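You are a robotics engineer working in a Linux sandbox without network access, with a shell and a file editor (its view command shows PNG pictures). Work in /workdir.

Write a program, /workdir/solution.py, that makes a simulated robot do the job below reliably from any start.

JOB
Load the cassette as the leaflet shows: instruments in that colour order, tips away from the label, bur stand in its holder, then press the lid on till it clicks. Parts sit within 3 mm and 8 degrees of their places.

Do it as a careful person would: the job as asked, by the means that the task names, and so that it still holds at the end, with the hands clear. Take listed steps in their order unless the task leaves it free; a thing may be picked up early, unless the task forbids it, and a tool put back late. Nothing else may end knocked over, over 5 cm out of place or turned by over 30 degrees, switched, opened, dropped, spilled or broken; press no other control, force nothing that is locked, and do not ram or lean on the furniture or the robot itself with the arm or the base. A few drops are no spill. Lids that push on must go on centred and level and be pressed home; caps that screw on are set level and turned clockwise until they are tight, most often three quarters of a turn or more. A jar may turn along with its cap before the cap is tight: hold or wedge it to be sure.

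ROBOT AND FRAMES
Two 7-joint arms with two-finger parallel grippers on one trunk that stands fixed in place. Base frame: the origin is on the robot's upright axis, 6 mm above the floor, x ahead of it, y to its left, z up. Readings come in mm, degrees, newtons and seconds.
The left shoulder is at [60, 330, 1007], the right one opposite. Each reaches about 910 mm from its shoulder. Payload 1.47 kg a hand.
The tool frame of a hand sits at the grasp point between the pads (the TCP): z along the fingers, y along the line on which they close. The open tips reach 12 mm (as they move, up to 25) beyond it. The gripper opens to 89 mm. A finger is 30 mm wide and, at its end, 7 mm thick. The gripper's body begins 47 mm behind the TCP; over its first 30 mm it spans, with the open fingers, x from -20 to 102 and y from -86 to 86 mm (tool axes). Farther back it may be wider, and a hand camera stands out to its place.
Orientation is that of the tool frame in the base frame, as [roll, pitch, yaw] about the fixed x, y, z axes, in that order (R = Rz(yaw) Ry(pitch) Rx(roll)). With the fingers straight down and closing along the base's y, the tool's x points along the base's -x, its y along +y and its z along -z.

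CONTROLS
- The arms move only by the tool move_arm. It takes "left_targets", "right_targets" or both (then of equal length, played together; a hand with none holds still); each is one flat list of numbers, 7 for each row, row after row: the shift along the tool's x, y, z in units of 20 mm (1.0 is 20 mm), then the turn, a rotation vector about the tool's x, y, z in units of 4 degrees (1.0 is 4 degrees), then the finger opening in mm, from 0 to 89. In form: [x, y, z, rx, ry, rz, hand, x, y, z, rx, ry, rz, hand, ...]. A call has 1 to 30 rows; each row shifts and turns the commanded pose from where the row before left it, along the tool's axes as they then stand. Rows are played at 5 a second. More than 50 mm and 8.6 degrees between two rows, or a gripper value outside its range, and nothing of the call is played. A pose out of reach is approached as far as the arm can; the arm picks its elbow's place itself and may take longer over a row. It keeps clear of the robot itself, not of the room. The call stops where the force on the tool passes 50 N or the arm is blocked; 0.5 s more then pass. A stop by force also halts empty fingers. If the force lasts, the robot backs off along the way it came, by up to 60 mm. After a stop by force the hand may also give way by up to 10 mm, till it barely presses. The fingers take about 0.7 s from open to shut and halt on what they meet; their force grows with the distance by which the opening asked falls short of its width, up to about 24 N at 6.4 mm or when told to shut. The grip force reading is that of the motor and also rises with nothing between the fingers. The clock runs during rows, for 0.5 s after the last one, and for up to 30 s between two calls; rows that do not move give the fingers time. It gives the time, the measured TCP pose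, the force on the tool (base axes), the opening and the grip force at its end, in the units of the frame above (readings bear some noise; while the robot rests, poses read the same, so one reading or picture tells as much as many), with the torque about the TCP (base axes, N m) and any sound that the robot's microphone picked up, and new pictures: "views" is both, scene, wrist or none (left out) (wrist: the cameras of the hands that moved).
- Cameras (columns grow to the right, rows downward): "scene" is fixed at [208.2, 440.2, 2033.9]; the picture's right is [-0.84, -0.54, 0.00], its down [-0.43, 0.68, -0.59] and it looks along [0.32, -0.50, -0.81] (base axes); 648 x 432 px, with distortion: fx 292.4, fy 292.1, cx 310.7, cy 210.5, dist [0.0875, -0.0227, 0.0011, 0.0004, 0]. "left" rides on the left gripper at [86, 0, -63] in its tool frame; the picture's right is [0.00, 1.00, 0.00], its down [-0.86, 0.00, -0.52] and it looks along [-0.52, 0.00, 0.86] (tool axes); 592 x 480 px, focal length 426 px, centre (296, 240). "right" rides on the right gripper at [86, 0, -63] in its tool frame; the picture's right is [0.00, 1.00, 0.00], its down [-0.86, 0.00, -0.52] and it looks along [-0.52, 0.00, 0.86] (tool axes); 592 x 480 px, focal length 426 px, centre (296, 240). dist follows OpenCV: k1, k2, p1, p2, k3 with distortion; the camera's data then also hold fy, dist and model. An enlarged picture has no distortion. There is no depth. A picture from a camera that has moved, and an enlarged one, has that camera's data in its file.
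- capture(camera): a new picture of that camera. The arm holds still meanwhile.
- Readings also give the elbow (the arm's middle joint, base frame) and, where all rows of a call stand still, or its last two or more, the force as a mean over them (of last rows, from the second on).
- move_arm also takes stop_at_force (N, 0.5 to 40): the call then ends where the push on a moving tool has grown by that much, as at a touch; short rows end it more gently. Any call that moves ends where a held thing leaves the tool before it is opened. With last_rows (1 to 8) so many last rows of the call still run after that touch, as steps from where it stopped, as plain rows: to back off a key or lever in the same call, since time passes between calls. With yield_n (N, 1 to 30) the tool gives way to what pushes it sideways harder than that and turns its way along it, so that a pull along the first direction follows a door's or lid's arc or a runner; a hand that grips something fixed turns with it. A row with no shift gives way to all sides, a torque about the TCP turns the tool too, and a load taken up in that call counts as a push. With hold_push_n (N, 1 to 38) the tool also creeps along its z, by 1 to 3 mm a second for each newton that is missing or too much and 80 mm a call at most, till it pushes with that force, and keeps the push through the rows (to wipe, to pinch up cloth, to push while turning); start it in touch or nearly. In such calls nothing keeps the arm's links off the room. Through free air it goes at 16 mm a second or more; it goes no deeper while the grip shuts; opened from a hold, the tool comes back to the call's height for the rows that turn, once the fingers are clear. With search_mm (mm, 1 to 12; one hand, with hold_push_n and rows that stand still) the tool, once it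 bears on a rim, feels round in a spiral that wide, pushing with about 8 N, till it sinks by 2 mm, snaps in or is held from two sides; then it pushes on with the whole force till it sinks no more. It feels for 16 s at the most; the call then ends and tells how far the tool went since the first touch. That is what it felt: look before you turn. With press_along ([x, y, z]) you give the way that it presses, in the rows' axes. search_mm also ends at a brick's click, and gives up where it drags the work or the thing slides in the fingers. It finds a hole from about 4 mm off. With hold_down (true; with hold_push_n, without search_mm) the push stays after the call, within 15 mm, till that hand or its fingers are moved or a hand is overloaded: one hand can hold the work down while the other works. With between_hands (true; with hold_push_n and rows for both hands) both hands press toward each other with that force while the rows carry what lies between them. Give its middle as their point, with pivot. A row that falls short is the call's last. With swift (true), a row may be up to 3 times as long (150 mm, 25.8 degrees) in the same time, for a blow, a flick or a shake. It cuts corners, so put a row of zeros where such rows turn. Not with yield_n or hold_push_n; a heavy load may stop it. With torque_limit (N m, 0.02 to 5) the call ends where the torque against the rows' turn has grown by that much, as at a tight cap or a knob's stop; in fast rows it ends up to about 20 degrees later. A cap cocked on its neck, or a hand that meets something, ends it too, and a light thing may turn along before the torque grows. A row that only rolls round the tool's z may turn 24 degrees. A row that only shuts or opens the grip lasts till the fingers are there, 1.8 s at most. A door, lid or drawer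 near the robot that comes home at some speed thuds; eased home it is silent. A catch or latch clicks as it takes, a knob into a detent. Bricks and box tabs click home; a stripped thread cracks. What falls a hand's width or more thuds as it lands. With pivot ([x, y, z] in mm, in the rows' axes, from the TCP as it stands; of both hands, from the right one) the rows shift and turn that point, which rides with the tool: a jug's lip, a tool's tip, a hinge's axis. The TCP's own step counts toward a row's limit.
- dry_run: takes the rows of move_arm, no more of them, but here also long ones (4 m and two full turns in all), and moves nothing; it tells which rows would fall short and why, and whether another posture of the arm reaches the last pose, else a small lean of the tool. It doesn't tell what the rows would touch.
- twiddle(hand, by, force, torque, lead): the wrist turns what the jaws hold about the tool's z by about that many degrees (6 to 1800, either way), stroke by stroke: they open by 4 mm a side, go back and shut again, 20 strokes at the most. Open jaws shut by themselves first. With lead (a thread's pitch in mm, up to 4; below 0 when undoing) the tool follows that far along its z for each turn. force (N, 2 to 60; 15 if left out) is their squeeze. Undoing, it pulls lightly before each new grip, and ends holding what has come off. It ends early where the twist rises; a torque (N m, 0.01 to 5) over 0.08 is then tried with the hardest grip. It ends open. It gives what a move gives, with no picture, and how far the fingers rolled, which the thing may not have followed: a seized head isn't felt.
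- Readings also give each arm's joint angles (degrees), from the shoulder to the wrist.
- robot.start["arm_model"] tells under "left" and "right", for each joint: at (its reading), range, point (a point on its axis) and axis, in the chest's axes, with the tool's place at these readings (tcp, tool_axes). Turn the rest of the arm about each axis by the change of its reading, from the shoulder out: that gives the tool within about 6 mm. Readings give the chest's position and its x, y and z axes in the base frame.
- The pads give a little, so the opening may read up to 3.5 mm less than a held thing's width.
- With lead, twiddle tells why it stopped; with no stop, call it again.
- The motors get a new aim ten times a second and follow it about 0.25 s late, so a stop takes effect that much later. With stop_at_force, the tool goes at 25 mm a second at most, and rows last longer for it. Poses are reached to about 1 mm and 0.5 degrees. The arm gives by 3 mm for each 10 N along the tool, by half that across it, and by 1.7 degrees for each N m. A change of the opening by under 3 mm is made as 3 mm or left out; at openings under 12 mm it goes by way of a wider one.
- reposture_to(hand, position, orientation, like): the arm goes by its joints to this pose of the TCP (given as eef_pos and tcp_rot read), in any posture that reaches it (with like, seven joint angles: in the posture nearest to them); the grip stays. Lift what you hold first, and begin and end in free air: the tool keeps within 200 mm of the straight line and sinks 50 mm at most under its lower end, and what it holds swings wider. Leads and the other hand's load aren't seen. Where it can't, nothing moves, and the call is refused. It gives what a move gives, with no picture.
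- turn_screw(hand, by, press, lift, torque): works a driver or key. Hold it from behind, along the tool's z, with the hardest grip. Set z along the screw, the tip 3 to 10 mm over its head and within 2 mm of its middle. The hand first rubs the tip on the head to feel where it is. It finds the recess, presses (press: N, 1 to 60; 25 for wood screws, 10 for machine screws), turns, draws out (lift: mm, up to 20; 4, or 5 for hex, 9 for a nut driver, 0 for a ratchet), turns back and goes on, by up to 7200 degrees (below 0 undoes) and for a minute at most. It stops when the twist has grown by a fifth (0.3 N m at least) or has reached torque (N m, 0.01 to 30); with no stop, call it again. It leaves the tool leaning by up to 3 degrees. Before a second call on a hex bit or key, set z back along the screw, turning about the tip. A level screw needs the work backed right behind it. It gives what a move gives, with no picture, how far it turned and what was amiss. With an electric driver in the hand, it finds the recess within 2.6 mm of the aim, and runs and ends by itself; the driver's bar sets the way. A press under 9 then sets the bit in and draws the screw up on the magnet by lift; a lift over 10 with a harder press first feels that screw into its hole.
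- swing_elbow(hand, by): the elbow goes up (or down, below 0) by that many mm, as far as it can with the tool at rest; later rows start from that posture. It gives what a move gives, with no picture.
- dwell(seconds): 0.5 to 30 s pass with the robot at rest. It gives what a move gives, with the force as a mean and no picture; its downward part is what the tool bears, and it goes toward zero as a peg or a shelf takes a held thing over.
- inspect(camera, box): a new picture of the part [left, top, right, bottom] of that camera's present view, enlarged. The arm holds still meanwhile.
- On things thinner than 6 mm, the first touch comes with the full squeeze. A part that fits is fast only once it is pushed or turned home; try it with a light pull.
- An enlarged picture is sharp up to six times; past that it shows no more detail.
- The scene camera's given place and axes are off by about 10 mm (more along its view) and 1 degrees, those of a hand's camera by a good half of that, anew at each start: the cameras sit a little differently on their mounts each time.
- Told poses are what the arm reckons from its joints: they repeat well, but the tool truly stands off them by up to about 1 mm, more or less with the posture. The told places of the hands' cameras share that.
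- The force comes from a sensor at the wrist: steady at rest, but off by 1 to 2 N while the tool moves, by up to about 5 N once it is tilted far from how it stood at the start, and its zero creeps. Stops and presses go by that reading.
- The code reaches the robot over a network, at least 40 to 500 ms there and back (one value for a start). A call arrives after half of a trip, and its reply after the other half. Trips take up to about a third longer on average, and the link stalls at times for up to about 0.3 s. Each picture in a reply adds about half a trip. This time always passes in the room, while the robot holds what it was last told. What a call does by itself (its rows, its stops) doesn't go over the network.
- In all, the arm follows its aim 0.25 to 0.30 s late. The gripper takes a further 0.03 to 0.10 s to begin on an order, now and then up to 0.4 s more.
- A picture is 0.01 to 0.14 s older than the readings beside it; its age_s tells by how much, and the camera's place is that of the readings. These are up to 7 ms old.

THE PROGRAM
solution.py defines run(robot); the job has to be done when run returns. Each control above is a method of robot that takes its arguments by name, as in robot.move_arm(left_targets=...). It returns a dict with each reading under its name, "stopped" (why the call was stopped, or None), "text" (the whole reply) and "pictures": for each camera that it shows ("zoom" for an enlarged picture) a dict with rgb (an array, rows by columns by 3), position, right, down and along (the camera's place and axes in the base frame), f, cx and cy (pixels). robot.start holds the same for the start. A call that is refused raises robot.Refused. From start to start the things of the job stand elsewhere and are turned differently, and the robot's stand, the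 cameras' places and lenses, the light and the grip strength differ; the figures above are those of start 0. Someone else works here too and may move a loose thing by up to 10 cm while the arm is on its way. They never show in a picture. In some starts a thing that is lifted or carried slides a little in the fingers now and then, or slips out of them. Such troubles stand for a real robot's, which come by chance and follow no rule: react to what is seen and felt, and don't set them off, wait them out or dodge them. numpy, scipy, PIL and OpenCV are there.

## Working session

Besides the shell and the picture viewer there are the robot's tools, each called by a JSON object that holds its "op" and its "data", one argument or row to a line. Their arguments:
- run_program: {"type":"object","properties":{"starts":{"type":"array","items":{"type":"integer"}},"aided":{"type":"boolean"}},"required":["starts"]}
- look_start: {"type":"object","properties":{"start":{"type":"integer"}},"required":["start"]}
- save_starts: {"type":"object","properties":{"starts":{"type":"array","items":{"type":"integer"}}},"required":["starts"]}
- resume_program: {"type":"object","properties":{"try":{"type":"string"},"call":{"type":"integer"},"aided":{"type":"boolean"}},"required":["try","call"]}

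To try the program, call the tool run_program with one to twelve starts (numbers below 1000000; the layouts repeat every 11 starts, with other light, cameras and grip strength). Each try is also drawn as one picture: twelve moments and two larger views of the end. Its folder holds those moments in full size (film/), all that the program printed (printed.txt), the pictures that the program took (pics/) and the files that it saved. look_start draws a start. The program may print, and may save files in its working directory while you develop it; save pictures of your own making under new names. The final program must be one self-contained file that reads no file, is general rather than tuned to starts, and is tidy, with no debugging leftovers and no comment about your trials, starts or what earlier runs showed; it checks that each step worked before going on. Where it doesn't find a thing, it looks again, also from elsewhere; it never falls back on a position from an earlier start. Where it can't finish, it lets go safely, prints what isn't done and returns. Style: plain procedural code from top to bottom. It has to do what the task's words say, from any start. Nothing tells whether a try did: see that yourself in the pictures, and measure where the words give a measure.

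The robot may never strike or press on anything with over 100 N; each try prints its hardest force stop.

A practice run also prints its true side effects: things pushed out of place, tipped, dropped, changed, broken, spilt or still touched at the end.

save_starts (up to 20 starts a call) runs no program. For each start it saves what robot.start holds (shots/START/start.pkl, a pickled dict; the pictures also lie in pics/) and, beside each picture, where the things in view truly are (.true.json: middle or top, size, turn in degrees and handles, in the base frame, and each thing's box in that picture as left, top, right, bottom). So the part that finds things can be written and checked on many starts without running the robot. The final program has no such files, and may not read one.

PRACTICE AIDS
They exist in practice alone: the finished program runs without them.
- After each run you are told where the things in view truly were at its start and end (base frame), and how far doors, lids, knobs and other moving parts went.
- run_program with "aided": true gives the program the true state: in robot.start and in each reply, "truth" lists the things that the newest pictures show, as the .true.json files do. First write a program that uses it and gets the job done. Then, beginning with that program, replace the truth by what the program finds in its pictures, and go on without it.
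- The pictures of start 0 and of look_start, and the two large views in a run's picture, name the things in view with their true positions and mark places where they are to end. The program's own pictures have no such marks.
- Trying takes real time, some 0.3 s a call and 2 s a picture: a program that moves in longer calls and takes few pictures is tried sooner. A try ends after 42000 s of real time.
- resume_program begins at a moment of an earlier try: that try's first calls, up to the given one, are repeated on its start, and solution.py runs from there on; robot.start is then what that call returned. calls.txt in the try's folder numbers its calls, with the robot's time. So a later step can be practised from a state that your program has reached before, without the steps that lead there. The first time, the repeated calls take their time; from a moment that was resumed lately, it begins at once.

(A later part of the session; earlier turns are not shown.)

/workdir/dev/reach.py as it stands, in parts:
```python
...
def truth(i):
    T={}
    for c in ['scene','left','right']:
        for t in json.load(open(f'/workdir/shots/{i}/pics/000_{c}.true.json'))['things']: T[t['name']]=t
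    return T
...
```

```bash
cd /workdir; cat dev/kin.py dev/cal0.py dev/geo0.py dev/reach.py dev/lg.py dev/mont.py; cat solution.py
```

```text
import numpy as np
from scipy.spatial.transform import Rotation as Rot
def axrot(a,t):
    x,y,z=a;c=np.cos(t);s=np.sin(t);C=1-c
    return np.array([[c+x*x*C,x*y*C-z*s,x*z*C+y*s],[y*x*C+z*s,c+y*y*C,y*z*C-x*s],[z*x*C-y*s,z*y*C+x*s,c+z*z*C]])
def arm(start,h):
    m=start['arm_model'][h];C=np.array(start['chest axes']).T;c=np.array(start['chest position'])
    ax=np.array(m['axis'])@C.T;ax/=np.linalg.norm(ax,axis=1)[:,None]
    return dict(at=np.array(m['at']),rng=np.array(m['range']),pt=np.array(m['point'])@C.T+c,ax=ax,tcp=C@m['tcp']+c,R=Rot.from_matrix(C@np.array(m['tool_axes']).T).as_matrix())
def fk(A,q):
    R=np.eye(3);t=np.zeros(3);P=[];X=[]
    for i in range(7):
        p=R@A['pt'][i]+t;a=R@A['ax'][i];P.append(p);X.append(a)
        Q=axrot(a,np.radians(q[i]-A['at'][i]));R=Q@R;t=Q@(t-p)+p
    return R@A['tcp']+t,R@A['R'],np.array(P),np.array(X)
def ik(A,p,R,q,n=60,margin=3):
    q=np.array(q,float)
    for _ in range(n):
        pp,RR,P,X=fk(A,q)
        e=np.r_[p-pp,200*Rot.from_matrix(R@RR.T).as_rotvec()]
        if np.linalg.norm(e)<.05:break
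        J=np.vstack([np.cross(X,pp-P).T,200*X.T])
        d=np.degrees(J.T@np.linalg.solve(J@J.T+100*np.eye(6),e))
        d*=min(1,20/np.abs(d).max())
        q=np.clip(q+d,A['rng'][:,0]+margin,A['rng'][:,1]-margin)
    return q,np.linalg.norm(e)
from vis0 import *
L=pickle.load(open('../runs/004_start2/log.pkl','rb'))
H=holes('c');D=[]
for i,l in enumerate(L):
    if l['tag'] not in('cas','casz'):continue
    C=camT(l['pic']);T,ok,uv,w,v,rms=fit(l['pic'],C,flat(689,23,748,-95),H)
    tool=frame(l['pose'][1],l['pose'][0])
    print(i,l['hand'][0],l['tag'],show(T),ok.sum(),round(v,2),round(rms,2),np.median(w[ok&(H[:,1]!=0)],0),np.median(w[ok&(H[:,1]==0)],0) if (ok&(H[:,1]==0)).any() else '',show(inv(tool)@C) if l['tag']=='cas' else '')
    D.append((i,l,C,ok,uv,T))
pickle.dump(D,open('/tmp/D.pkl','wb'))
for hand in('left','right'):
  for free in(0,1):
    E=[d for d in D if d[1]['hand']==hand and d[1]['tag']=='cas']
    def res(x):
        Hh=holes('c',*x[10:13]);T=flat(*x[6:10]);o=[]
        for i,l,C,ok,uv,_ in E:
            p=dict(l['pic']);p['f']*=1+x[13]*free;p['cx']+=x[14]*free;p['cy']+=x[15]*free
            u=proj(p,C@twist(x[:6]),app(T,np.c_[Hh[ok,:2],np.zeros(ok.sum())]));n=(u-[296,240])/426;u=u+free*x[16]*426*n*(n**2).sum(1)[:,None]
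            o.append((u-uv[ok]).ravel())
        return np.concatenate(o)
    r=least_squares(res,np.r_[np.zeros(6),689,23,748,-95,12.5,45,67.5,0,0,0,0],loss='soft_l1',f_scale=.5)
    print(hand,r.x[:6],r.x[6:10],np.round(r.x[10:],4).tolist(),np.sqrt(np.mean(r.fun**2)))
from vis0 import *
from mont import mont
import warnings;warnings.simplefilter('ignore')
def plane(pic,C,T,o,u,v,ur,vr,s,grid=10):
    a,b=np.meshgrid(np.arange(ur[0],ur[1],1/s),np.arange(vr[1],vr[0],-1/s))
    P=np.array(o)+a[...,None]*np.array(u)+b[...,None]*np.array(v)
    uv=proj(pic,C,app(T,P)).astype('f4')
    m=cv2.remap(pic['rgb'],uv[...,0],uv[...,1],cv2.INTER_CUBIC)[...,::-1]
    m=np.ascontiguousarray((255*(m/255.)**.6).astype('u1'));o=m.copy()
    for x in np.arange(np.ceil(ur[0]/grid)*grid,ur[1],grid):
        X=int(round((x-ur[0])*s));cv2.line(o,(X,0),(X,9999),(0,0,255),1);cv2.putText(m,'%d'%x,(X+2,12),0,.4,(0,0,255),1)
    for y in np.arange(np.ceil(vr[0]/grid)*grid,vr[1],grid):
        Y=int(round((vr[1]-y)*s));cv2.line(o,(0,Y),(9999,Y),(0,0,255),1);cv2.putText(m,'%d'%y,(2,Y-2),0,.4,(0,0,255),1)
    return cv2.addWeighted(m,.7,o,.3,0)
if __name__=='__main__':
    L=pickle.load(open('../runs/004_start2/log.pkl','rb'));H=holes('c');ims=[]
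    for i,zs,y in((1,(4,5),-25),(12,(15,16),25)):
        C=camT(L[i]['pic']);T=fit(L[i]['pic'],C,flat(689,23,750,-95),H)[0]@flat(0,0,-4,0)
        ims.append(np.max([plane(L[z]['pic'],C,T,[0,y,0],[1,0,0],[0,0,1],(-140,140),(-5,45),6.5) for z in range(i+1,i+5)],0))
        ims.append(np.max([plane(L[z]['pic'],C,T,[0,0,21],[1,0,0],[0,1,0],(-140,140),(-40,40),6.5) for z in range(i+1,i+5)],0))
    cv2.imwrite('/tmp/a.png',np.vstack(ims))
import numpy as np,json,pickle
from scipy.spatial.transform import Rotation as Rot
np.set_printoptions(precision=1,suppress=True,linewidth=150)
SH={'left':np.array([60,330,1007.]),'right':np.array([60,-330,1007.])}
def slack(h,p,z):
    v=p-247*z-SH[h];a=(v*z).sum(-1);b=np.linalg.norm(v-a[...,None]*z,axis=-1)
    return 648.8-np.hypot(a,b-76)
def truth(i):
    T={}
    for c in ['scene','left','right']:
        for t in json.load(open(f'/workdir/shots/{i}/pics/000_{c}.true.json'))['things']: T[t['name']]=t
    return T
g=np.radians(np.arange(-70,71,1.));A,B=np.meshgrid(g,g);A=A.ravel();B=B.ravel()
Z=np.stack([np.sin(A)*np.cos(B),np.sin(B),-np.cos(A)*np.cos(B)],1)
tilt=np.degrees(np.arccos(-Z[:,2]))
rz=lambda d:Rot.from_euler('z',d,degrees=True).as_matrix()
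if __name__=='__main__':
 for i in range(11):
    T=truth(i);c=T['open instrument cassette'];Rc=rz(c['yaw']);print('==',i,c['centre'],c['yaw'])
    names=list(T)[1:9]+['gold bur stand','cassette lid']
    for k,n in enumerate(names):
        t=T[n];p=np.array(t['centre']);q=c['centre']+Rc@[(-112+26*k) if k<8 else (105 if k==8 else 0),0,0 if k<9 else 25]
        s=f'{n[:8]:9}'
        for h in SH:
            best=[99,99,99,0,0]
            for fl in ([0] if k<8 else [0,180]):
                z1=Z@rz(t['yaw']+fl).T;z2=Z@Rc.T
                a=slack(h,p-16*z1,z1)>6;b=slack(h,q-16*z2,z2)>6
                m=lambda ok:tilt[ok].min() if ok.any() else 99
                best[0]=min(best[0],m(a));best[1]=min(best[1],m(b))
                if m(a&b)<best[2]:
                    j=np.argmin(np.where(a&b,tilt,999));best[2:]=[tilt[j],np.degrees(A[j]),np.degrees(B[j])]
            s+=f'| {h[0]} pick {best[0]:2.0f} place {best[1]:2.0f} both {best[2]:2.0f} (side {best[3]:3.0f} along {best[4]:3.0f}) '
        print(s)
import sys,pickle,cv2,numpy as np
sys.path.insert(0,'/workdir/dev')
from mont import mont
L=pickle.load(open(sys.argv[1]+'/log.pkl','rb'))
ims=[]
for i,l in enumerate(L):
    if l['tag'] in sys.argv[2].split(','):
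        m=np.ascontiguousarray(l['pic']['rgb'][...,::-1]);cv2.putText(m,f"{i} {l['hand']} {l['tag']}",(5,18),0,.6,(0,0,255),2);ims.append(m)
mont(ims,int(sys.argv[4]),sys.argv[3],float(sys.argv[5]) if len(sys.argv)>5 else 1)
import sys,cv2,numpy as np
def mont(ims,cols,out,scale=1):
    h=max(m.shape[0] for m in ims);w=max(m.shape[1] for m in ims)
    rows=(len(ims)+cols-1)//cols
    M=np.zeros((rows*h,cols*w,3),np.uint8)
    for i,m in enumerate(ims):
        if m.ndim==2:m=cv2.cvtColor(m,cv2.COLOR_GRAY2BGR)
        M[i//cols*h:i//cols*h+m.shape[0],i%cols*w:i%cols*w+m.shape[1]]=m
    if scale!=1:M=cv2.resize(M,None,fx=scale,fy=scale,interpolation=cv2.INTER_AREA if scale<1 else cv2.INTER_CUBIC)
    cv2.imwrite(out,M)
if __name__=='__main__':
    a=sys.argv[1:];flip=False
    if a[0]=='-r':flip=True;a=a[1:]
    ims=[]
    for f in a[2:]:
        m=cv2.imread(f)
        if flip:m=np.ascontiguousarray(m[::-1,::-1])
        cv2.putText(m,f.split('/')[-1],(5,18),0,.6,(0,0,255),2);ims.append(m)
    mont(ims,int(a[1]),a[0])
import numpy as np
from scipy.spatial.transform import Rotation as Rot
def axrot(a,t):
    x,y,z=a;c=np.cos(t);s=np.sin(t);C=1-c
    return np.array([[c+x*x*C,x*y*C-z*s,x*z*C+y*s],[y*x*C+z*s,c+y*y*C,y*z*C-x*s],[z*x*C-y*s,z*y*C+x*s,c+z*z*C]])
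def arm(start,h):
    m=start['arm_model'][h];C=np.array(start['chest axes']).T;c=np.array(start['chest position'])
    ax=np.array(m['axis'])@C.T;ax/=np.linalg.norm(ax,axis=1)[:,None]
    return dict(at=np.array(m['at']),rng=np.array(m['range']),pt=np.array(m['point'])@C.T+c,ax=ax,tcp=C@m['tcp']+c,R=Rot.from_matrix(C@np.array(m['tool_axes']).T).as_matrix())
def fk(A,q):
    R=np.eye(3);t=np.zeros(3);P=[];X=[]
    for i in range(7):
        p=R@A['pt'][i]+t;a=R@A['ax'][i];P.append(p);X.append(a)
        Q=axrot(a,np.radians(q[i]-A['at'][i]));R=Q@R;t=Q@(t-p)+p
    return R@A['tcp']+t,R@A['R'],np.array(P),np.array(X)
def ik(A,p,R,q,n=60,margin=3):
    q=np.array(q,float)
    for _ in range(n):
        pp,RR,P,X=fk(A,q)
        e=np.r_[p-pp,200*Rot.from_matrix(R@RR.T).as_rotvec()]
        if np.linalg.norm(e)<.05:break
        J=np.vstack([np.cross(X,pp-P).T,200*X.T])
        d=np.degrees(J.T@np.linalg.solve(J@J.T+100*np.eye(6),e))
        d*=min(1,20/np.abs(d).max())
        q=np.clip(q+d,A['rng'][:,0]+margin,A['rng'][:,1]-margin)
    return q,np.linalg.norm(e)
import numpy as np, pickle, os
from scipy.spatial.transform import Rotation as Rot
S={}
LOG=[]
def note(r):
    for k,v in r.items():
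        if k not in('pictures',): S[k]=v
    return r
def pose(h):
    return np.array(S[h+'_eef_pos'],float), Rot.from_euler('xyz',S[h+'_tcp_rot'],degrees=True).as_matrix()
R0=np.diag([-1.,1,-1])
def rot(axis,deg):
    a=np.array(axis,float); return Rot.from_rotvec(a/np.linalg.norm(a)*np.radians(deg)).as_matrix()
def ori(yaw=0,pitch=0,roll=0):
    return rot([0,0,1],yaw)@rot([0,1,0],-pitch)@rot([1,0,0],roll)@R0
CMD={}
GAP={'left':89,'right':89}
def rows_to(p0,Ra,p1,Rb,gap,step=40,ang=8):
    w=Rot.from_matrix(Ra.T@Rb).as_rotvec()
    n=int(max(1,np.ceil(np.linalg.norm(p1-p0)/step),np.ceil(np.degrees(np.linalg.norm(w))/ang)))
    out=[];R=Ra
    for i in range(n):
        out.append(list(R.T@(p1-p0)/n/20)+list(np.degrees(w)/n/4)+[gap]); R=R@Rot.from_rotvec(w/n).as_matrix()
    return out
def go(robot,h,p,R=None,gap=None,step=40,ang=8,**kw):
    p0,Ra=CMD.get(h) or pose(h)
    if R is None:R=Ra
    if gap is not None: GAP[h]=gap
    rows=rows_to(p0,Ra,np.array(p,float),R,GAP[h],step,ang)
    for i in range(0,len(rows),30):
        r=note(robot.move_arm(**{h+'_targets':[float(x) for q in rows[i:i+30] for x in q]},**kw))
        if r['stopped']: break
    p1,R1=pose(h)
    CMD[h]=None if r['stopped'] else (np.array(p,float),R)
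    print(h,'go',np.round(p,1),'err',np.round(p1-p,1),round(np.degrees(Rot.from_matrix(R1.T@R).magnitude()),2),(r['stopped'] or '')[:70],{k:v for k,v in r.items() if 'sound' in k or 'heard' in k},S[h+'_joint angles'],'F',S[h+'_ft_force'],'gap',S[h+'_finger_gap'],S[h+'_gripper_force'],'t',S['t'])
    return r
def snap(robot,h,tag,box=None):
    r=note(robot.capture(camera=h)) if box is None else note(robot.inspect(camera=h,box=box))
    pic=list(r['pictures'].values())[0]
    LOG.append(dict(tag=tag,hand=h,pic=pic,box=box,pose=pose(h) if h!='scene' else None,truth=r.get('truth'),text=r['text'],gap=S.get(h+'_finger_gap'),q=S.get(h+'_joint angles')))
    return pic
def dump(): pickle.dump(LOG,open('log.pkl','wb'))
CAM=np.array([86,0,-63.]); AL=np.array([-0.5166,0,0.8563])
def view(robot,h,target,dist,yaw,pitch,roll=0):
    R=ori(yaw,pitch,roll)
    return go(robot,h,np.array(target,float)-R@AL*dist-R@CAM,R)
def seed(h,p,R):
    s=np.array([60,330 if h=='left' else -330,1007.]);az=np.degrees(np.arctan2(p[1]-s[1],p[0]-s[0]))
    yaw=np.degrees(np.arctan2(R[1,0],R[0,0]));j7=(az-yaw+180)%360-180;k=-1 if h=='left' else 1
    return [k*az,30,0,80,0,70,k*j7]
def repo(robot,h,p,R):
    q,e=ik(arm(robot.start,h),np.array(p,float),R,seed(h,p,R))
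    try: r=note(robot.reposture_to(hand=h,position=[float(x) for x in p],orientation=[float(x) for x in Rot.from_matrix(R).as_euler('xyz',degrees=True)],like=[float(x) for x in q]))
    except robot.Refused as ex: print('refused',ex);return
    CMD[h]=(np.array(p,float),R)
    print(h,'repo',np.round(q),round(e,2),S[h+'_joint angles'],np.round(pose(h)[0]-p,1),r['stopped'],S['t'])
def tr(name):
    return [ (t['centre'],t['yaw'],t['tilt'],t['foot_top_z']) for t in S['truth'] if name in t['name']]
def run(robot):
    note(robot.start)
    repo(robot,'left',[540,600,1000],ori(210));repo(robot,'right',[540,-600,1000],ori(150))
    h='right';Rc=rot([0,0,1],-95);c=np.array([689,22.7,746.])
    rng=np.random.default_rng(0)
    for k in range(8):
        t=np.array([600+rng.uniform(0,100),-250+rng.uniform(0,220),830]);R=ori(180+rng.uniform(-70,70),rng.uniform(0,15),rng.uniform(-8,8));o=[];off=np.zeros(3)
        go(robot,h,t+[0,0,70],R)
        for dz in(20,20,12,7,4,2,0):
            if len(o)==1: note(robot.dwell(seconds=1.5))
            else: go(robot,h,t+[0,0,dz]+off,R,step=12 if dz==20 else 2)
            e=pose(h)[0]-t-[0,0,dz];o.append(np.round(e,1).tolist())
            if k%2 and len(o)>1: off-=.7*e
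        print('TRACK',k%2,*o)
    go(robot,h,c+[0,0,90],ori(180-5,0),gap=14);go(robot,h,c+[0,-50,90],ori(180-5,0),gap=14)
    go(robot,h,c+Rc@[60,0,40]);go(robot,h,c+Rc@[60,0,22],step=.7,stop_at_force=3);print('FLOOR',pose(h)[0],S['right_ft_force'])
    go(robot,h,c+Rc@[60,0,36]);go(robot,h,c+Rc@[60,-25,36],step=1,stop_at_force=15);print('PUSH',pose(h)[0],S['right_ft_force']);go(robot,h,c+Rc@[60,-15,100]);snap(robot,h,'x');print('PUSH',tr('open'))
    go(robot,h,[700,-255,880],ori(90,0),gap=89)
    for tg,d,yaw,pit,roll in[([620,-255,766],170,180,31,0),([745,-255,766],170,180,31,0),([835,-255,762],150,180,31,0),([835,-255,762],170,100,40,0),([745,-255,766],170,30,10,0)]:
        view(robot,h,tg,d,yaw,pit,roll);snap(robot,h,'geo');snap(robot,h,'geoz',[198,160,394,320]);snap(robot,h,'geoz',[50,160,246,320]);snap(robot,h,'geoz',[346,160,542,320])
    go(robot,h,[600,-400,950],ori(100));go(robot,h,[540,-600,1000],ori(150))
    h='left'
    view(robot,h,[985,-75,810],330,169,75);snap(robot,h,'leaf');snap(robot,h,'leaf',[198,160,394,320])
    for b in[[208,165,306,245],[290,165,388,245],[208,235,306,315],[290,235,388,315]]:snap(robot,h,'leaf',b)
    dump()
```

```bash
cd /workdir/dev; python3 -c "
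import pickle
for r in ['003','004','005','006','007']:
    L=pickle.load(open(f'../runs/{r}_start2/log.pkl','rb'));print(r,[(i,l['hand'][0],l['tag']) for i,l in enumerate(L)])
"; python3 lg.py ../runs/007_start2 geo,geoz /tmp/a.png 4 0.8; python3 lg.py ../runs/007_start2 leaf /tmp/b.png 3 1; grep -E 'FLOOR|PUSH' ../runs/007_start2/printed.txt
```

```text
003 [(0, 'l', 'leaf'), (1, 'l', 'leafz'), (2, 'l', 'leafz'), (3, 'l', 'leafz'), (4, 'l', 'leafz'), (5, 'l', 'leafz'), (6, 'l', 'cas'), (7, 'l', 'casz'), (8, 'l', 'casz'), (9, 'l', 'casz'), (10, 'l', 'casz'), (11, 'l', 'lid'), (12, 'l', 'lidz'), (13, 'r', 'board'), (14, 'r', 'boardz'), (15, 'r', 'boardz'), (16, 'r', 'boardz'), (17, 'r', 'boardz'), (18, 'r', 'bur'), (19, 'r', 'burz')]
004 [(0, 'l', 'cas'), (1, 'l', 'cas'), (2, 'l', 'casz'), (3, 'l', 'casz'), (4, 'l', 'casz'), (5, 'l', 'casz'), (6, 'l', 'cas'), (7, 'l', 'casz'), (8, 'l', 'casz'), (9, 'l', 'casz'), (10, 'l', 'casz'), (11, 'l', 'cas'), (12, 'l', 'cas'), (13, 'l', 'casz'), (14, 'l', 'casz'), (15, 'l', 'casz'), (16, 'l', 'casz'), (17, 'l', 'cas'), (18, 'r', 'cas'), (19, 'r', 'cas'), (20, 'r', 'casz'), (21, 'r', 'casz'), (22, 'r', 'casz'), (23, 'r', 'casz'), (24, 'r', 'cas'), (25, 'r', 'cas'), (26, 'r', 'cas'), (27, 'r', 'cas'), (28, 'r', 'fing'), (29, 'r', 'fing'), (30, 'r', 'fing'), (31, 'r', 'fing'), (32, 'r', 'fing'), (33, 'r', 'fing'), (34, 'r', 'fing'), (35, 'r', 'fing'), (36, 'r', 'grip'), (37, 'r', 'grip'), (38, 'r', 'grip'), (39, 'r', 'grip'), (40, 'r', 'grip'), (41, 'r', 'grip'), (42, 'r', 'grip'), (43, 'r', 'grip')]
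005 [(0, 'r', 'hover'), (1, 'r', 'grip'), (2, 'r', 'held'), (3, 'r', 'held'), (4, 'r', 'after'), (5, 'r', 'hover'), (6, 'r', 'grip'), (7, 'r', 'held'), (8, 'r', 'held'), (9, 'r', 'after'), (10, 'r', 'hover'), (11, 'r', 'grip'), (12, 'r', 'held'), (13, 'r', 'held'), (14, 'r', 'after'), (15, 'r', 'hover'), (16, 'r', 'grip'), (17, 'r', 'held'), (18, 'r', 'held'), (19, 'r', 'after'), (20, 'r', 'hover'), (21, 'r', 'grip'), (22, 'r', 'held'), (23, 'r', 'held'), (24, 'r', 'after'), (25, 'r', 'hover'), (26, 'r', 'grip'), (27, 'r', 'held'), (28, 'r', 'held'), (29, 'r', 'after'), (30, 'r', 'hover'), (31, 'r', 'grip'), (32, 'r', 'held'), (33, 'r', 'held'), (34, 'r', 'after'), (35, 'r', 'hover'), (36, 'r', 'grip'), (37, 'r', 'held'), (38, 'r', 'held'), (39, 'r', 'after'), (40, 'r', 'cas'), (41, 'r', 'casz'), (42, 'r', 'casz'), (43, 'r', 'casz'), (44, 'r', 'casz')]
006 [(0, 'l', 'lid'), (1, 'l', 'settle'), (2, 'l', 'settle'), (3, 'l', 'settle'), (4, 'l', 'settle'), (5, 'l', 'lid'), (6, 'l', 'lid'), (7, 'l', 'lid'), (8, 'l', 'lid'), (9, 'l', 'lid'), (10, 'l', 'lid'), (11, 'l', 'lid')]
007 [(0, 'r', 'x'), (1, 'r', 'geo'), (2, 'r', 'geoz'), (3, 'r', 'geoz'), (4, 'r', 'geoz'), (5, 'r', 'geo'), (6, 'r', 'geoz'), (7, 'r', 'geoz'), (8, 'r', 'geoz'), (9, 'r', 'geo'), (10, 'r', 'geoz'), (11, 'r', 'geoz'), (12, 'r', 'geoz'), (13, 'r', 'geo'), (14, 'r', 'geoz'), (15, 'r', 'geoz'), (16, 'r', 'geoz'), (17, 'r', 'geo'), (18, 'r', 'geoz'), (19, 'r', 'geoz'), (20, 'r', 'geoz'), (21, 'l', 'leaf'), (22, 'l', 'leaf'), (23, 'l', 'leaf'), (24, 'l', 'leaf'), (25, 'l', 'leaf'), (26, 'l', 'leaf')]
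FLOOR [683.9 -38.2 775.9] [0.4, 0.2, 0.7]
PUSH [662.1 -36.5 784.6] [5.1, 0.3, 1.4]
PUSH [([677.0, 23.0, 763.0], -98.0, 0, [746.0, 780.0])]
```

View /tmp/a.png

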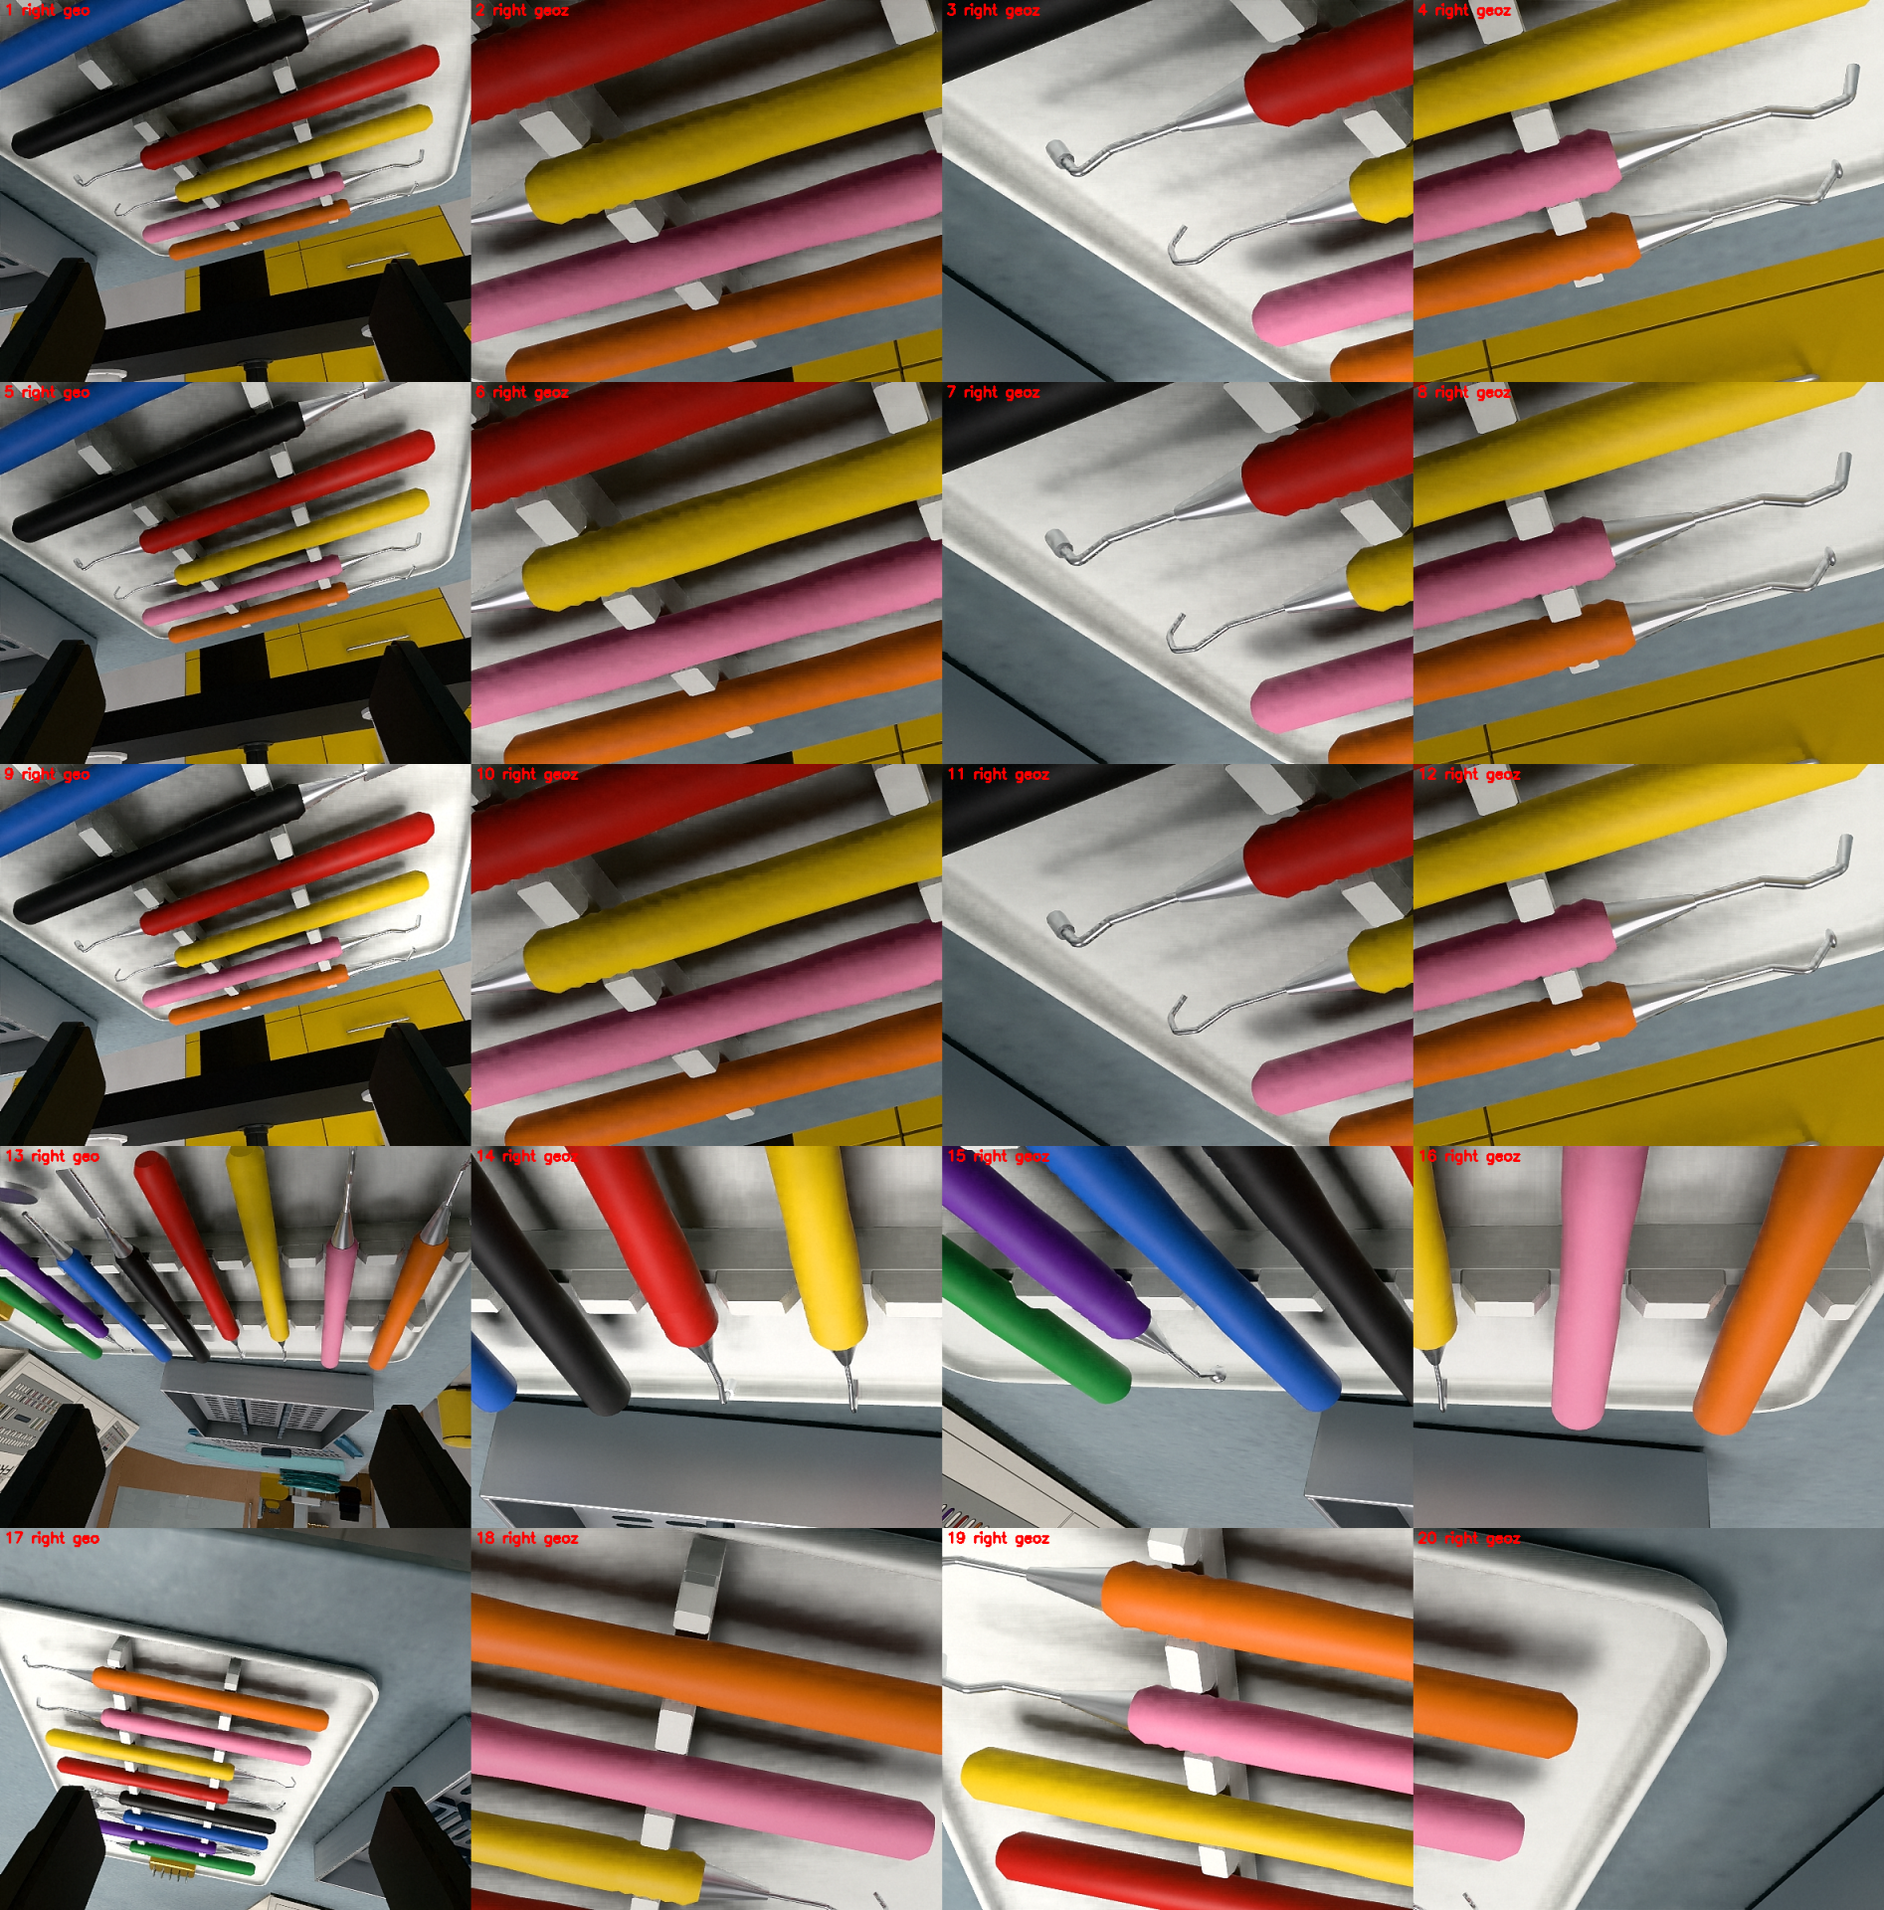

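View /tmp/b.png

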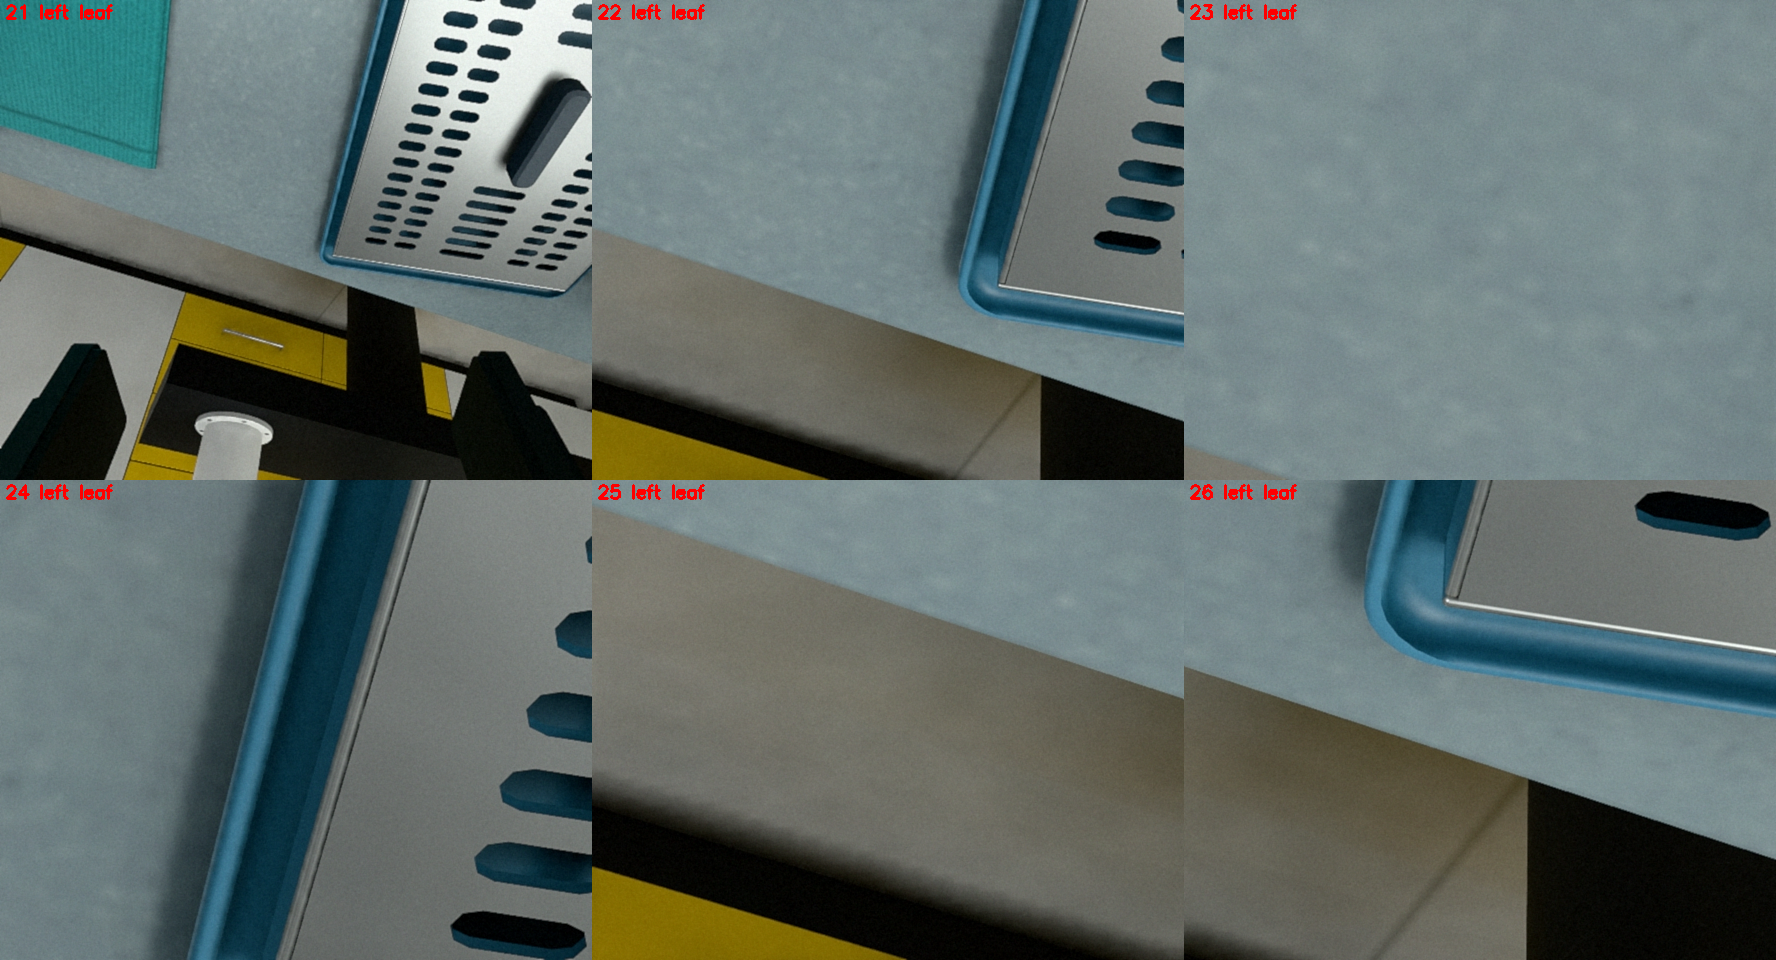

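```bash
cd /workdir/dev; python3 lg.py ../runs/003_start2 leaf,leafz,cas,lid,board,bur,burz,lidz /tmp/a.png 4 0.85
```

```text
(no output)
```

View /tmp/a.png

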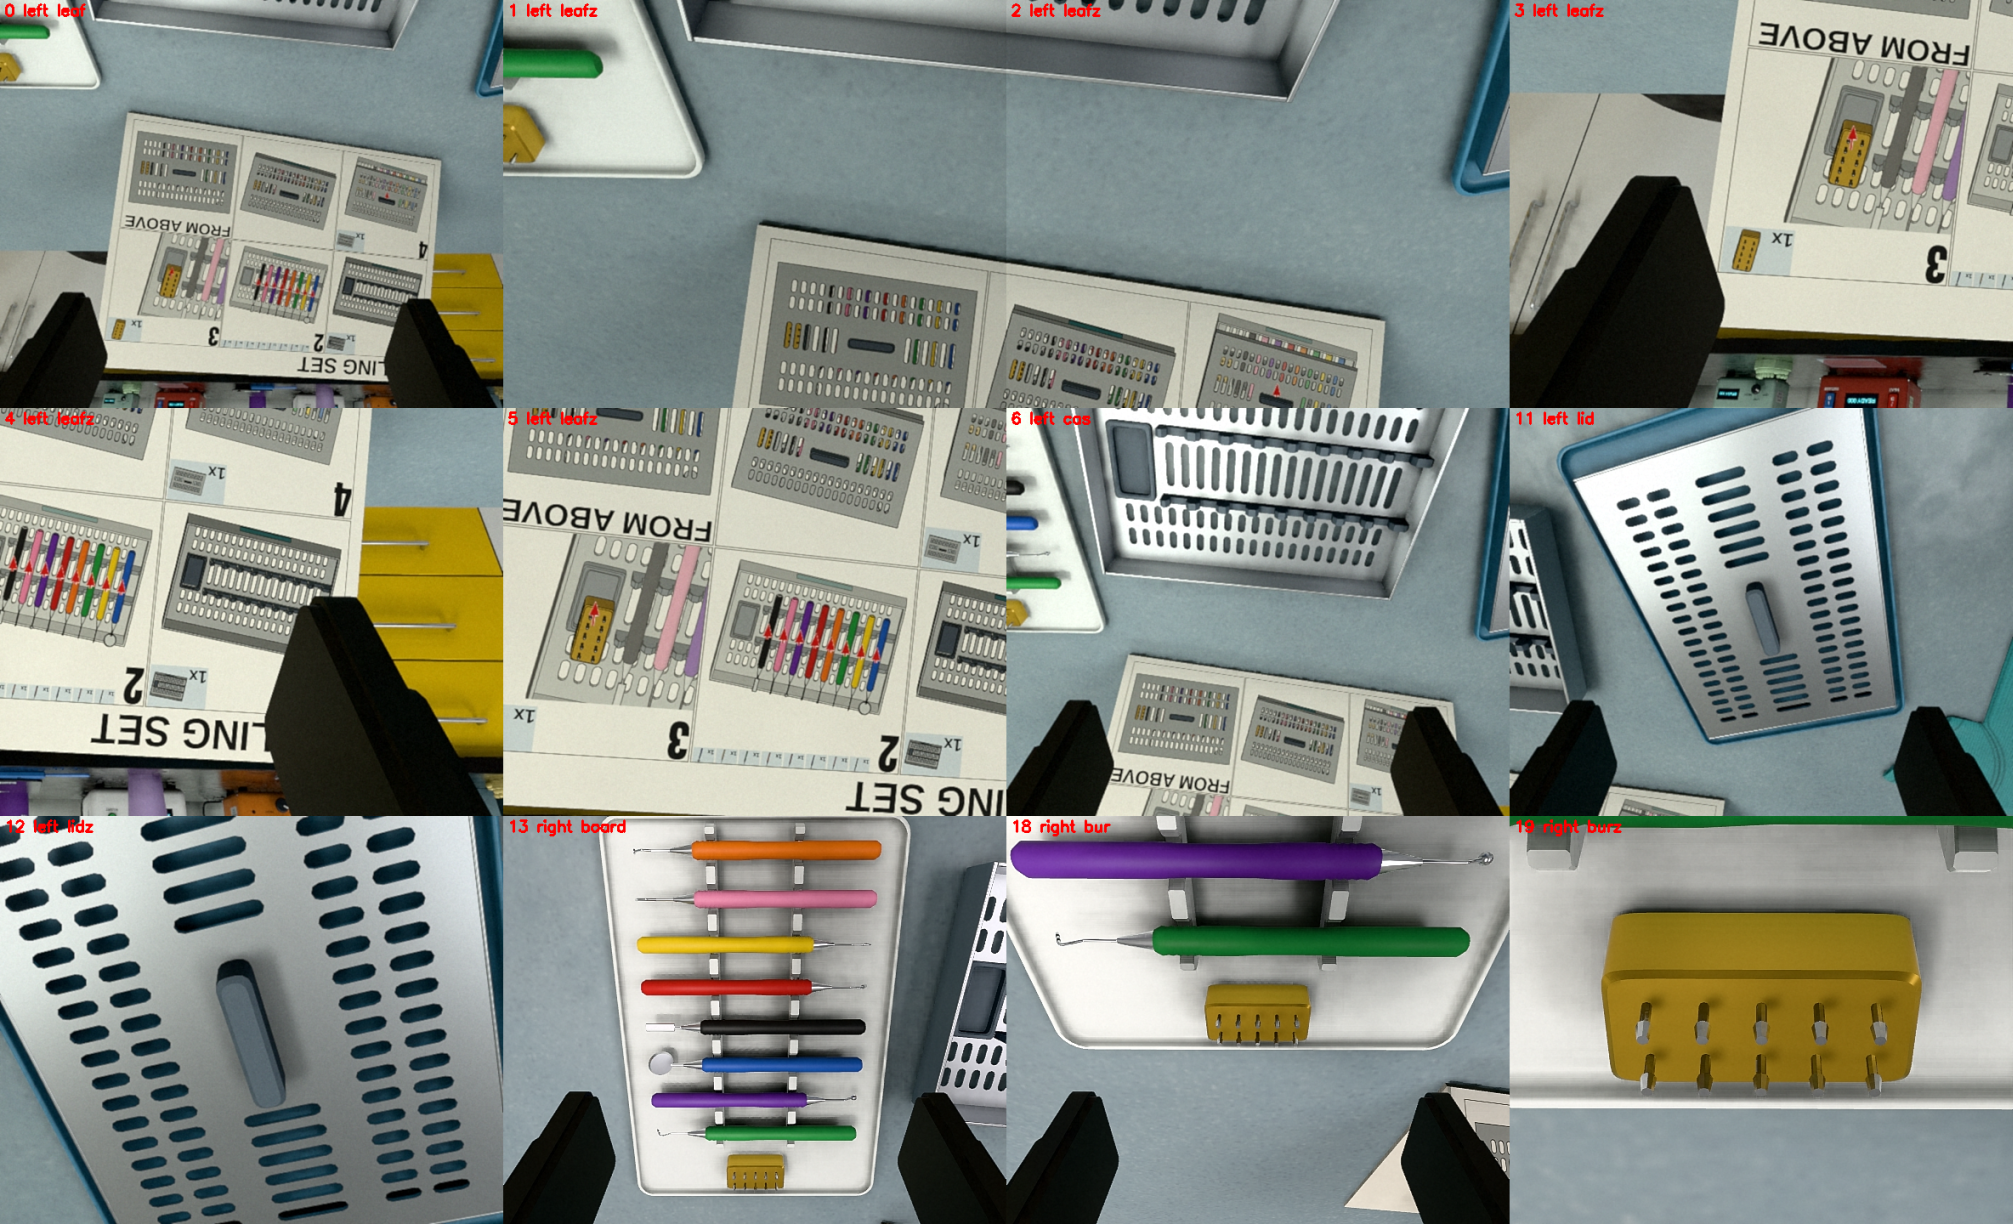

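```bash
cd /workdir/dev; python3 reach.py | awk '/^==/{print; next} {l=$0; split(l,a,"both"); lb=a[2]+0; rb=a[3]+0; if (rb>14 && $1!="cassette") print; else if ($1=="cassette" && lb>8) print}'; python3 -c "
from reach import *
for i in range(11):
    T=truth(i);print(i,[(n[:6],np.round(t['centre']).astype(int).tolist(),int(t['yaw'])) for n,t in T.items() if any(k in n for k in ['cassette','gold','orange','green','leaf'])])
print(list(T))"
```

```text
== 0 [686.0, 114.0, 751.0] 8.0
purple b | l pick 39 place  0 both 39 (side  33 along -23) | r pick  0 place 15 both 15 (side  14 along   6) 
pink han | l pick  7 place  0 both 10 (side   1 along  10) | r pick  0 place 21 both 21 (side  20 along   7) 
black ce | l pick 23 place  2 both 99 (side   0 along   0) | r pick  0 place 28 both 99 (side   0 along   0) 
gold bur | l pick 99 place  9 both 99 (side   0 along   0) | r pick 41 place 40 both 47 (side  47 along   1) 
== 1 [704.0, 165.0, 750.0] 176.0
blue mou | l pick 20 place 13 both 20 (side -17 along  11) | r pick  0 place 99 both 99 (side   0 along   0) 
yellow d | l pick  2 place  7 both 99 (side   0 along   0) | r pick  0 place 53 both 99 (side   0 along   0) 
green gu | l pick 38 place  1 both 38 (side -33 along  19) | r pick  9 place 38 both 38 (side -31 along -24) 
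orange s | l pick  0 place  0 both  0 (side   0 along   0) | r pick  0 place 31 both 31 (side -26 along -17) 
red fill | l pick  8 place  0 both  8 (side   5 along  -6) | r pick  0 place 25 both 99 (side   0 along   0) 
purple b | l pick 28 place  0 both 99 (side   0 along   0) | r pick  2 place 19 both 99 (side   0 along   0) 
gold bur | l pick 38 place  0 both 38 (side -33 along  20) | r pick 23 place  4 both 23 (side -23 along  -3) 
== 2 [689.0, 23.0, 763.0] -95.0
blue mou | l pick 99 place  0 both 99 (side   0 along   0) | r pick  0 place 17 both 17 (side -12 along  12) 
== 3 [696.0, -94.0, 766.0] -111.0
cassette | l pick  0 place 10 both 10 (side   3 along  10) | r pick 50 place  0 both 50 (side  42 along  31) 
== 4 [696.0, -103.0, 762.0] -95.0
cassette | l pick  0 place 12 both 12 (side   6 along  10) | r pick 38 place  0 both 38 (side  33 along  19) 
== 5 [688.0, 0.0, 752.0] -103.0
blue mou | l pick 99 place  0 both 99 (side   0 along   0) | r pick  0 place 16 both 16 (side -12 along  11) 
== 6 [682.0, 16.0, 767.0] 172.0
blue mou | l pick 51 place 20 both 51 (side -44 along  28) | r pick  0 place 20 both 20 (side -17 along -11) 
yellow d | l pick 21 place 14 both 99 (side   0 along   0) | r pick  0 place 15 both 15 (side -13 along  -7) 
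gold bur | l pick 99 place  0 both 99 (side   0 along   0) | r pick 40 place  0 both 40 (side  19 along -36) 
== 7 [729.0, -64.0, 765.0] -78.0
gold bur | l pick 99 place 35 both 99 (side   0 along   0) | r pick 36 place  0 both 36 (side -31 along  19) 
cassette | l pick  0 place 13 both 13 (side  10 along   9) | r pick 99 place  1 both 99 (side   0 along   0) 
== 8 [687.0, 14.0, 750.0] -26.0
== 9 [674.0, -42.0, 764.0] -102.0
gold bur | l pick 99 place  9 both 99 (side   0 along   0) | r pick 40 place  0 both 40 (side -38 along  14) 
== 10 [684.0, -69.0, 765.0] 166.0
gold bur | l pick 99 place  0 both 99 (side   0 along   0) | r pick 18 place  0 both 18 (side -18 along  -3) 
0 [('open i', [686, 114, 751], 8), ('green ', [769, -197, 754], -178), ('orange', [552, -205, 754], -178), ('gold b', [909, -173, 747], 30), ('casset', [661, 386, 753], 4)]
1 [('open i', [704, 165, 750], 176), ('green ', [788, -120, 752], 179), ('orange', [571, -115, 753], 179), ('gold b', [826, -54, 749], -171), ('casset', [649, 430, 752], -5)]
2 [('open i', [689, 23, 763], -95), ('green ', [791, -255, 765], -180), ('orange', [574, -254, 766], -180), ('gold b', [835, -255, 762], 0), ('casset', [691, 328, 765], 16)]
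3 [('open i', [696, -94, 766], -111), ('green ', [759, -405, 768], 174), ('orange', [543, -381, 769], 174), ('gold b', [803, -409, 766], -6), ('casset', [736, 234, 768], -6)]
4 [('open i', [696, -103, 762], -95), ('green ', [777, -404, 764], 173), ('orange', [562, -376, 765], 173), ('gold b', [831, -350, 761], -173), ('casset', [742, 190, 764], 6)]
5 [('open i', [688, 0, 752], -103), ('green ', [765, -308, 754], -179), ('orange', [548, -311, 755], -179), ('gold b', [809, -307, 752], 1), ('casset', [721, 324, 754], -17)]
6 [('open i', [682, 16, 767], 172), ('green ', [792, -246, 769], 176), ('orange', [575, -230, 770], 176), ('gold b', [919, -246, 762], 75), ('casset', [707, 343, 769], -6)]
7 [('open i', [729, -64, 765], -78), ('green ', [781, -356, 767], 175), ('orange', [565, -336, 768], 175), ('gold b', [912, -380, 761], -148), ('casset', [750, 234, 767], -4)]
8 [('open i', [687, 14, 750], -26), ('green ', [763, -280, 752], 175), ('orange', [547, -259, 753], 175), ('gold b', [808, -312, 749], 176), ('casset', [752, 301, 752], -11)]
9 [('open i', [674, -42, 764], -102), ('green ', [755, -349, 767], 179), ('orange', [538, -344, 767], 179), ('gold b', [923, -346, 760], -158), ('casset', [702, 242, 766], -6)]
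10 [('open i', [684, -69, 765], 166), ('green ', [743, -351, 767], 173), ('orange', [527, -324, 768], 173), ('gold b', [856, -336, 760], 162), ('casset', [717, 177, 767], -3)]
['open instrument cassette', 'blue mouth mirror', 'yellow dental probe', 'green gum probe', 'orange spoon excavator', 'red filling plugger', 'purple ball burnisher', 'pink hand scaler', 'black cement spatula', 'gold bur stand', 'cassette lid', 'white instrument board']
```

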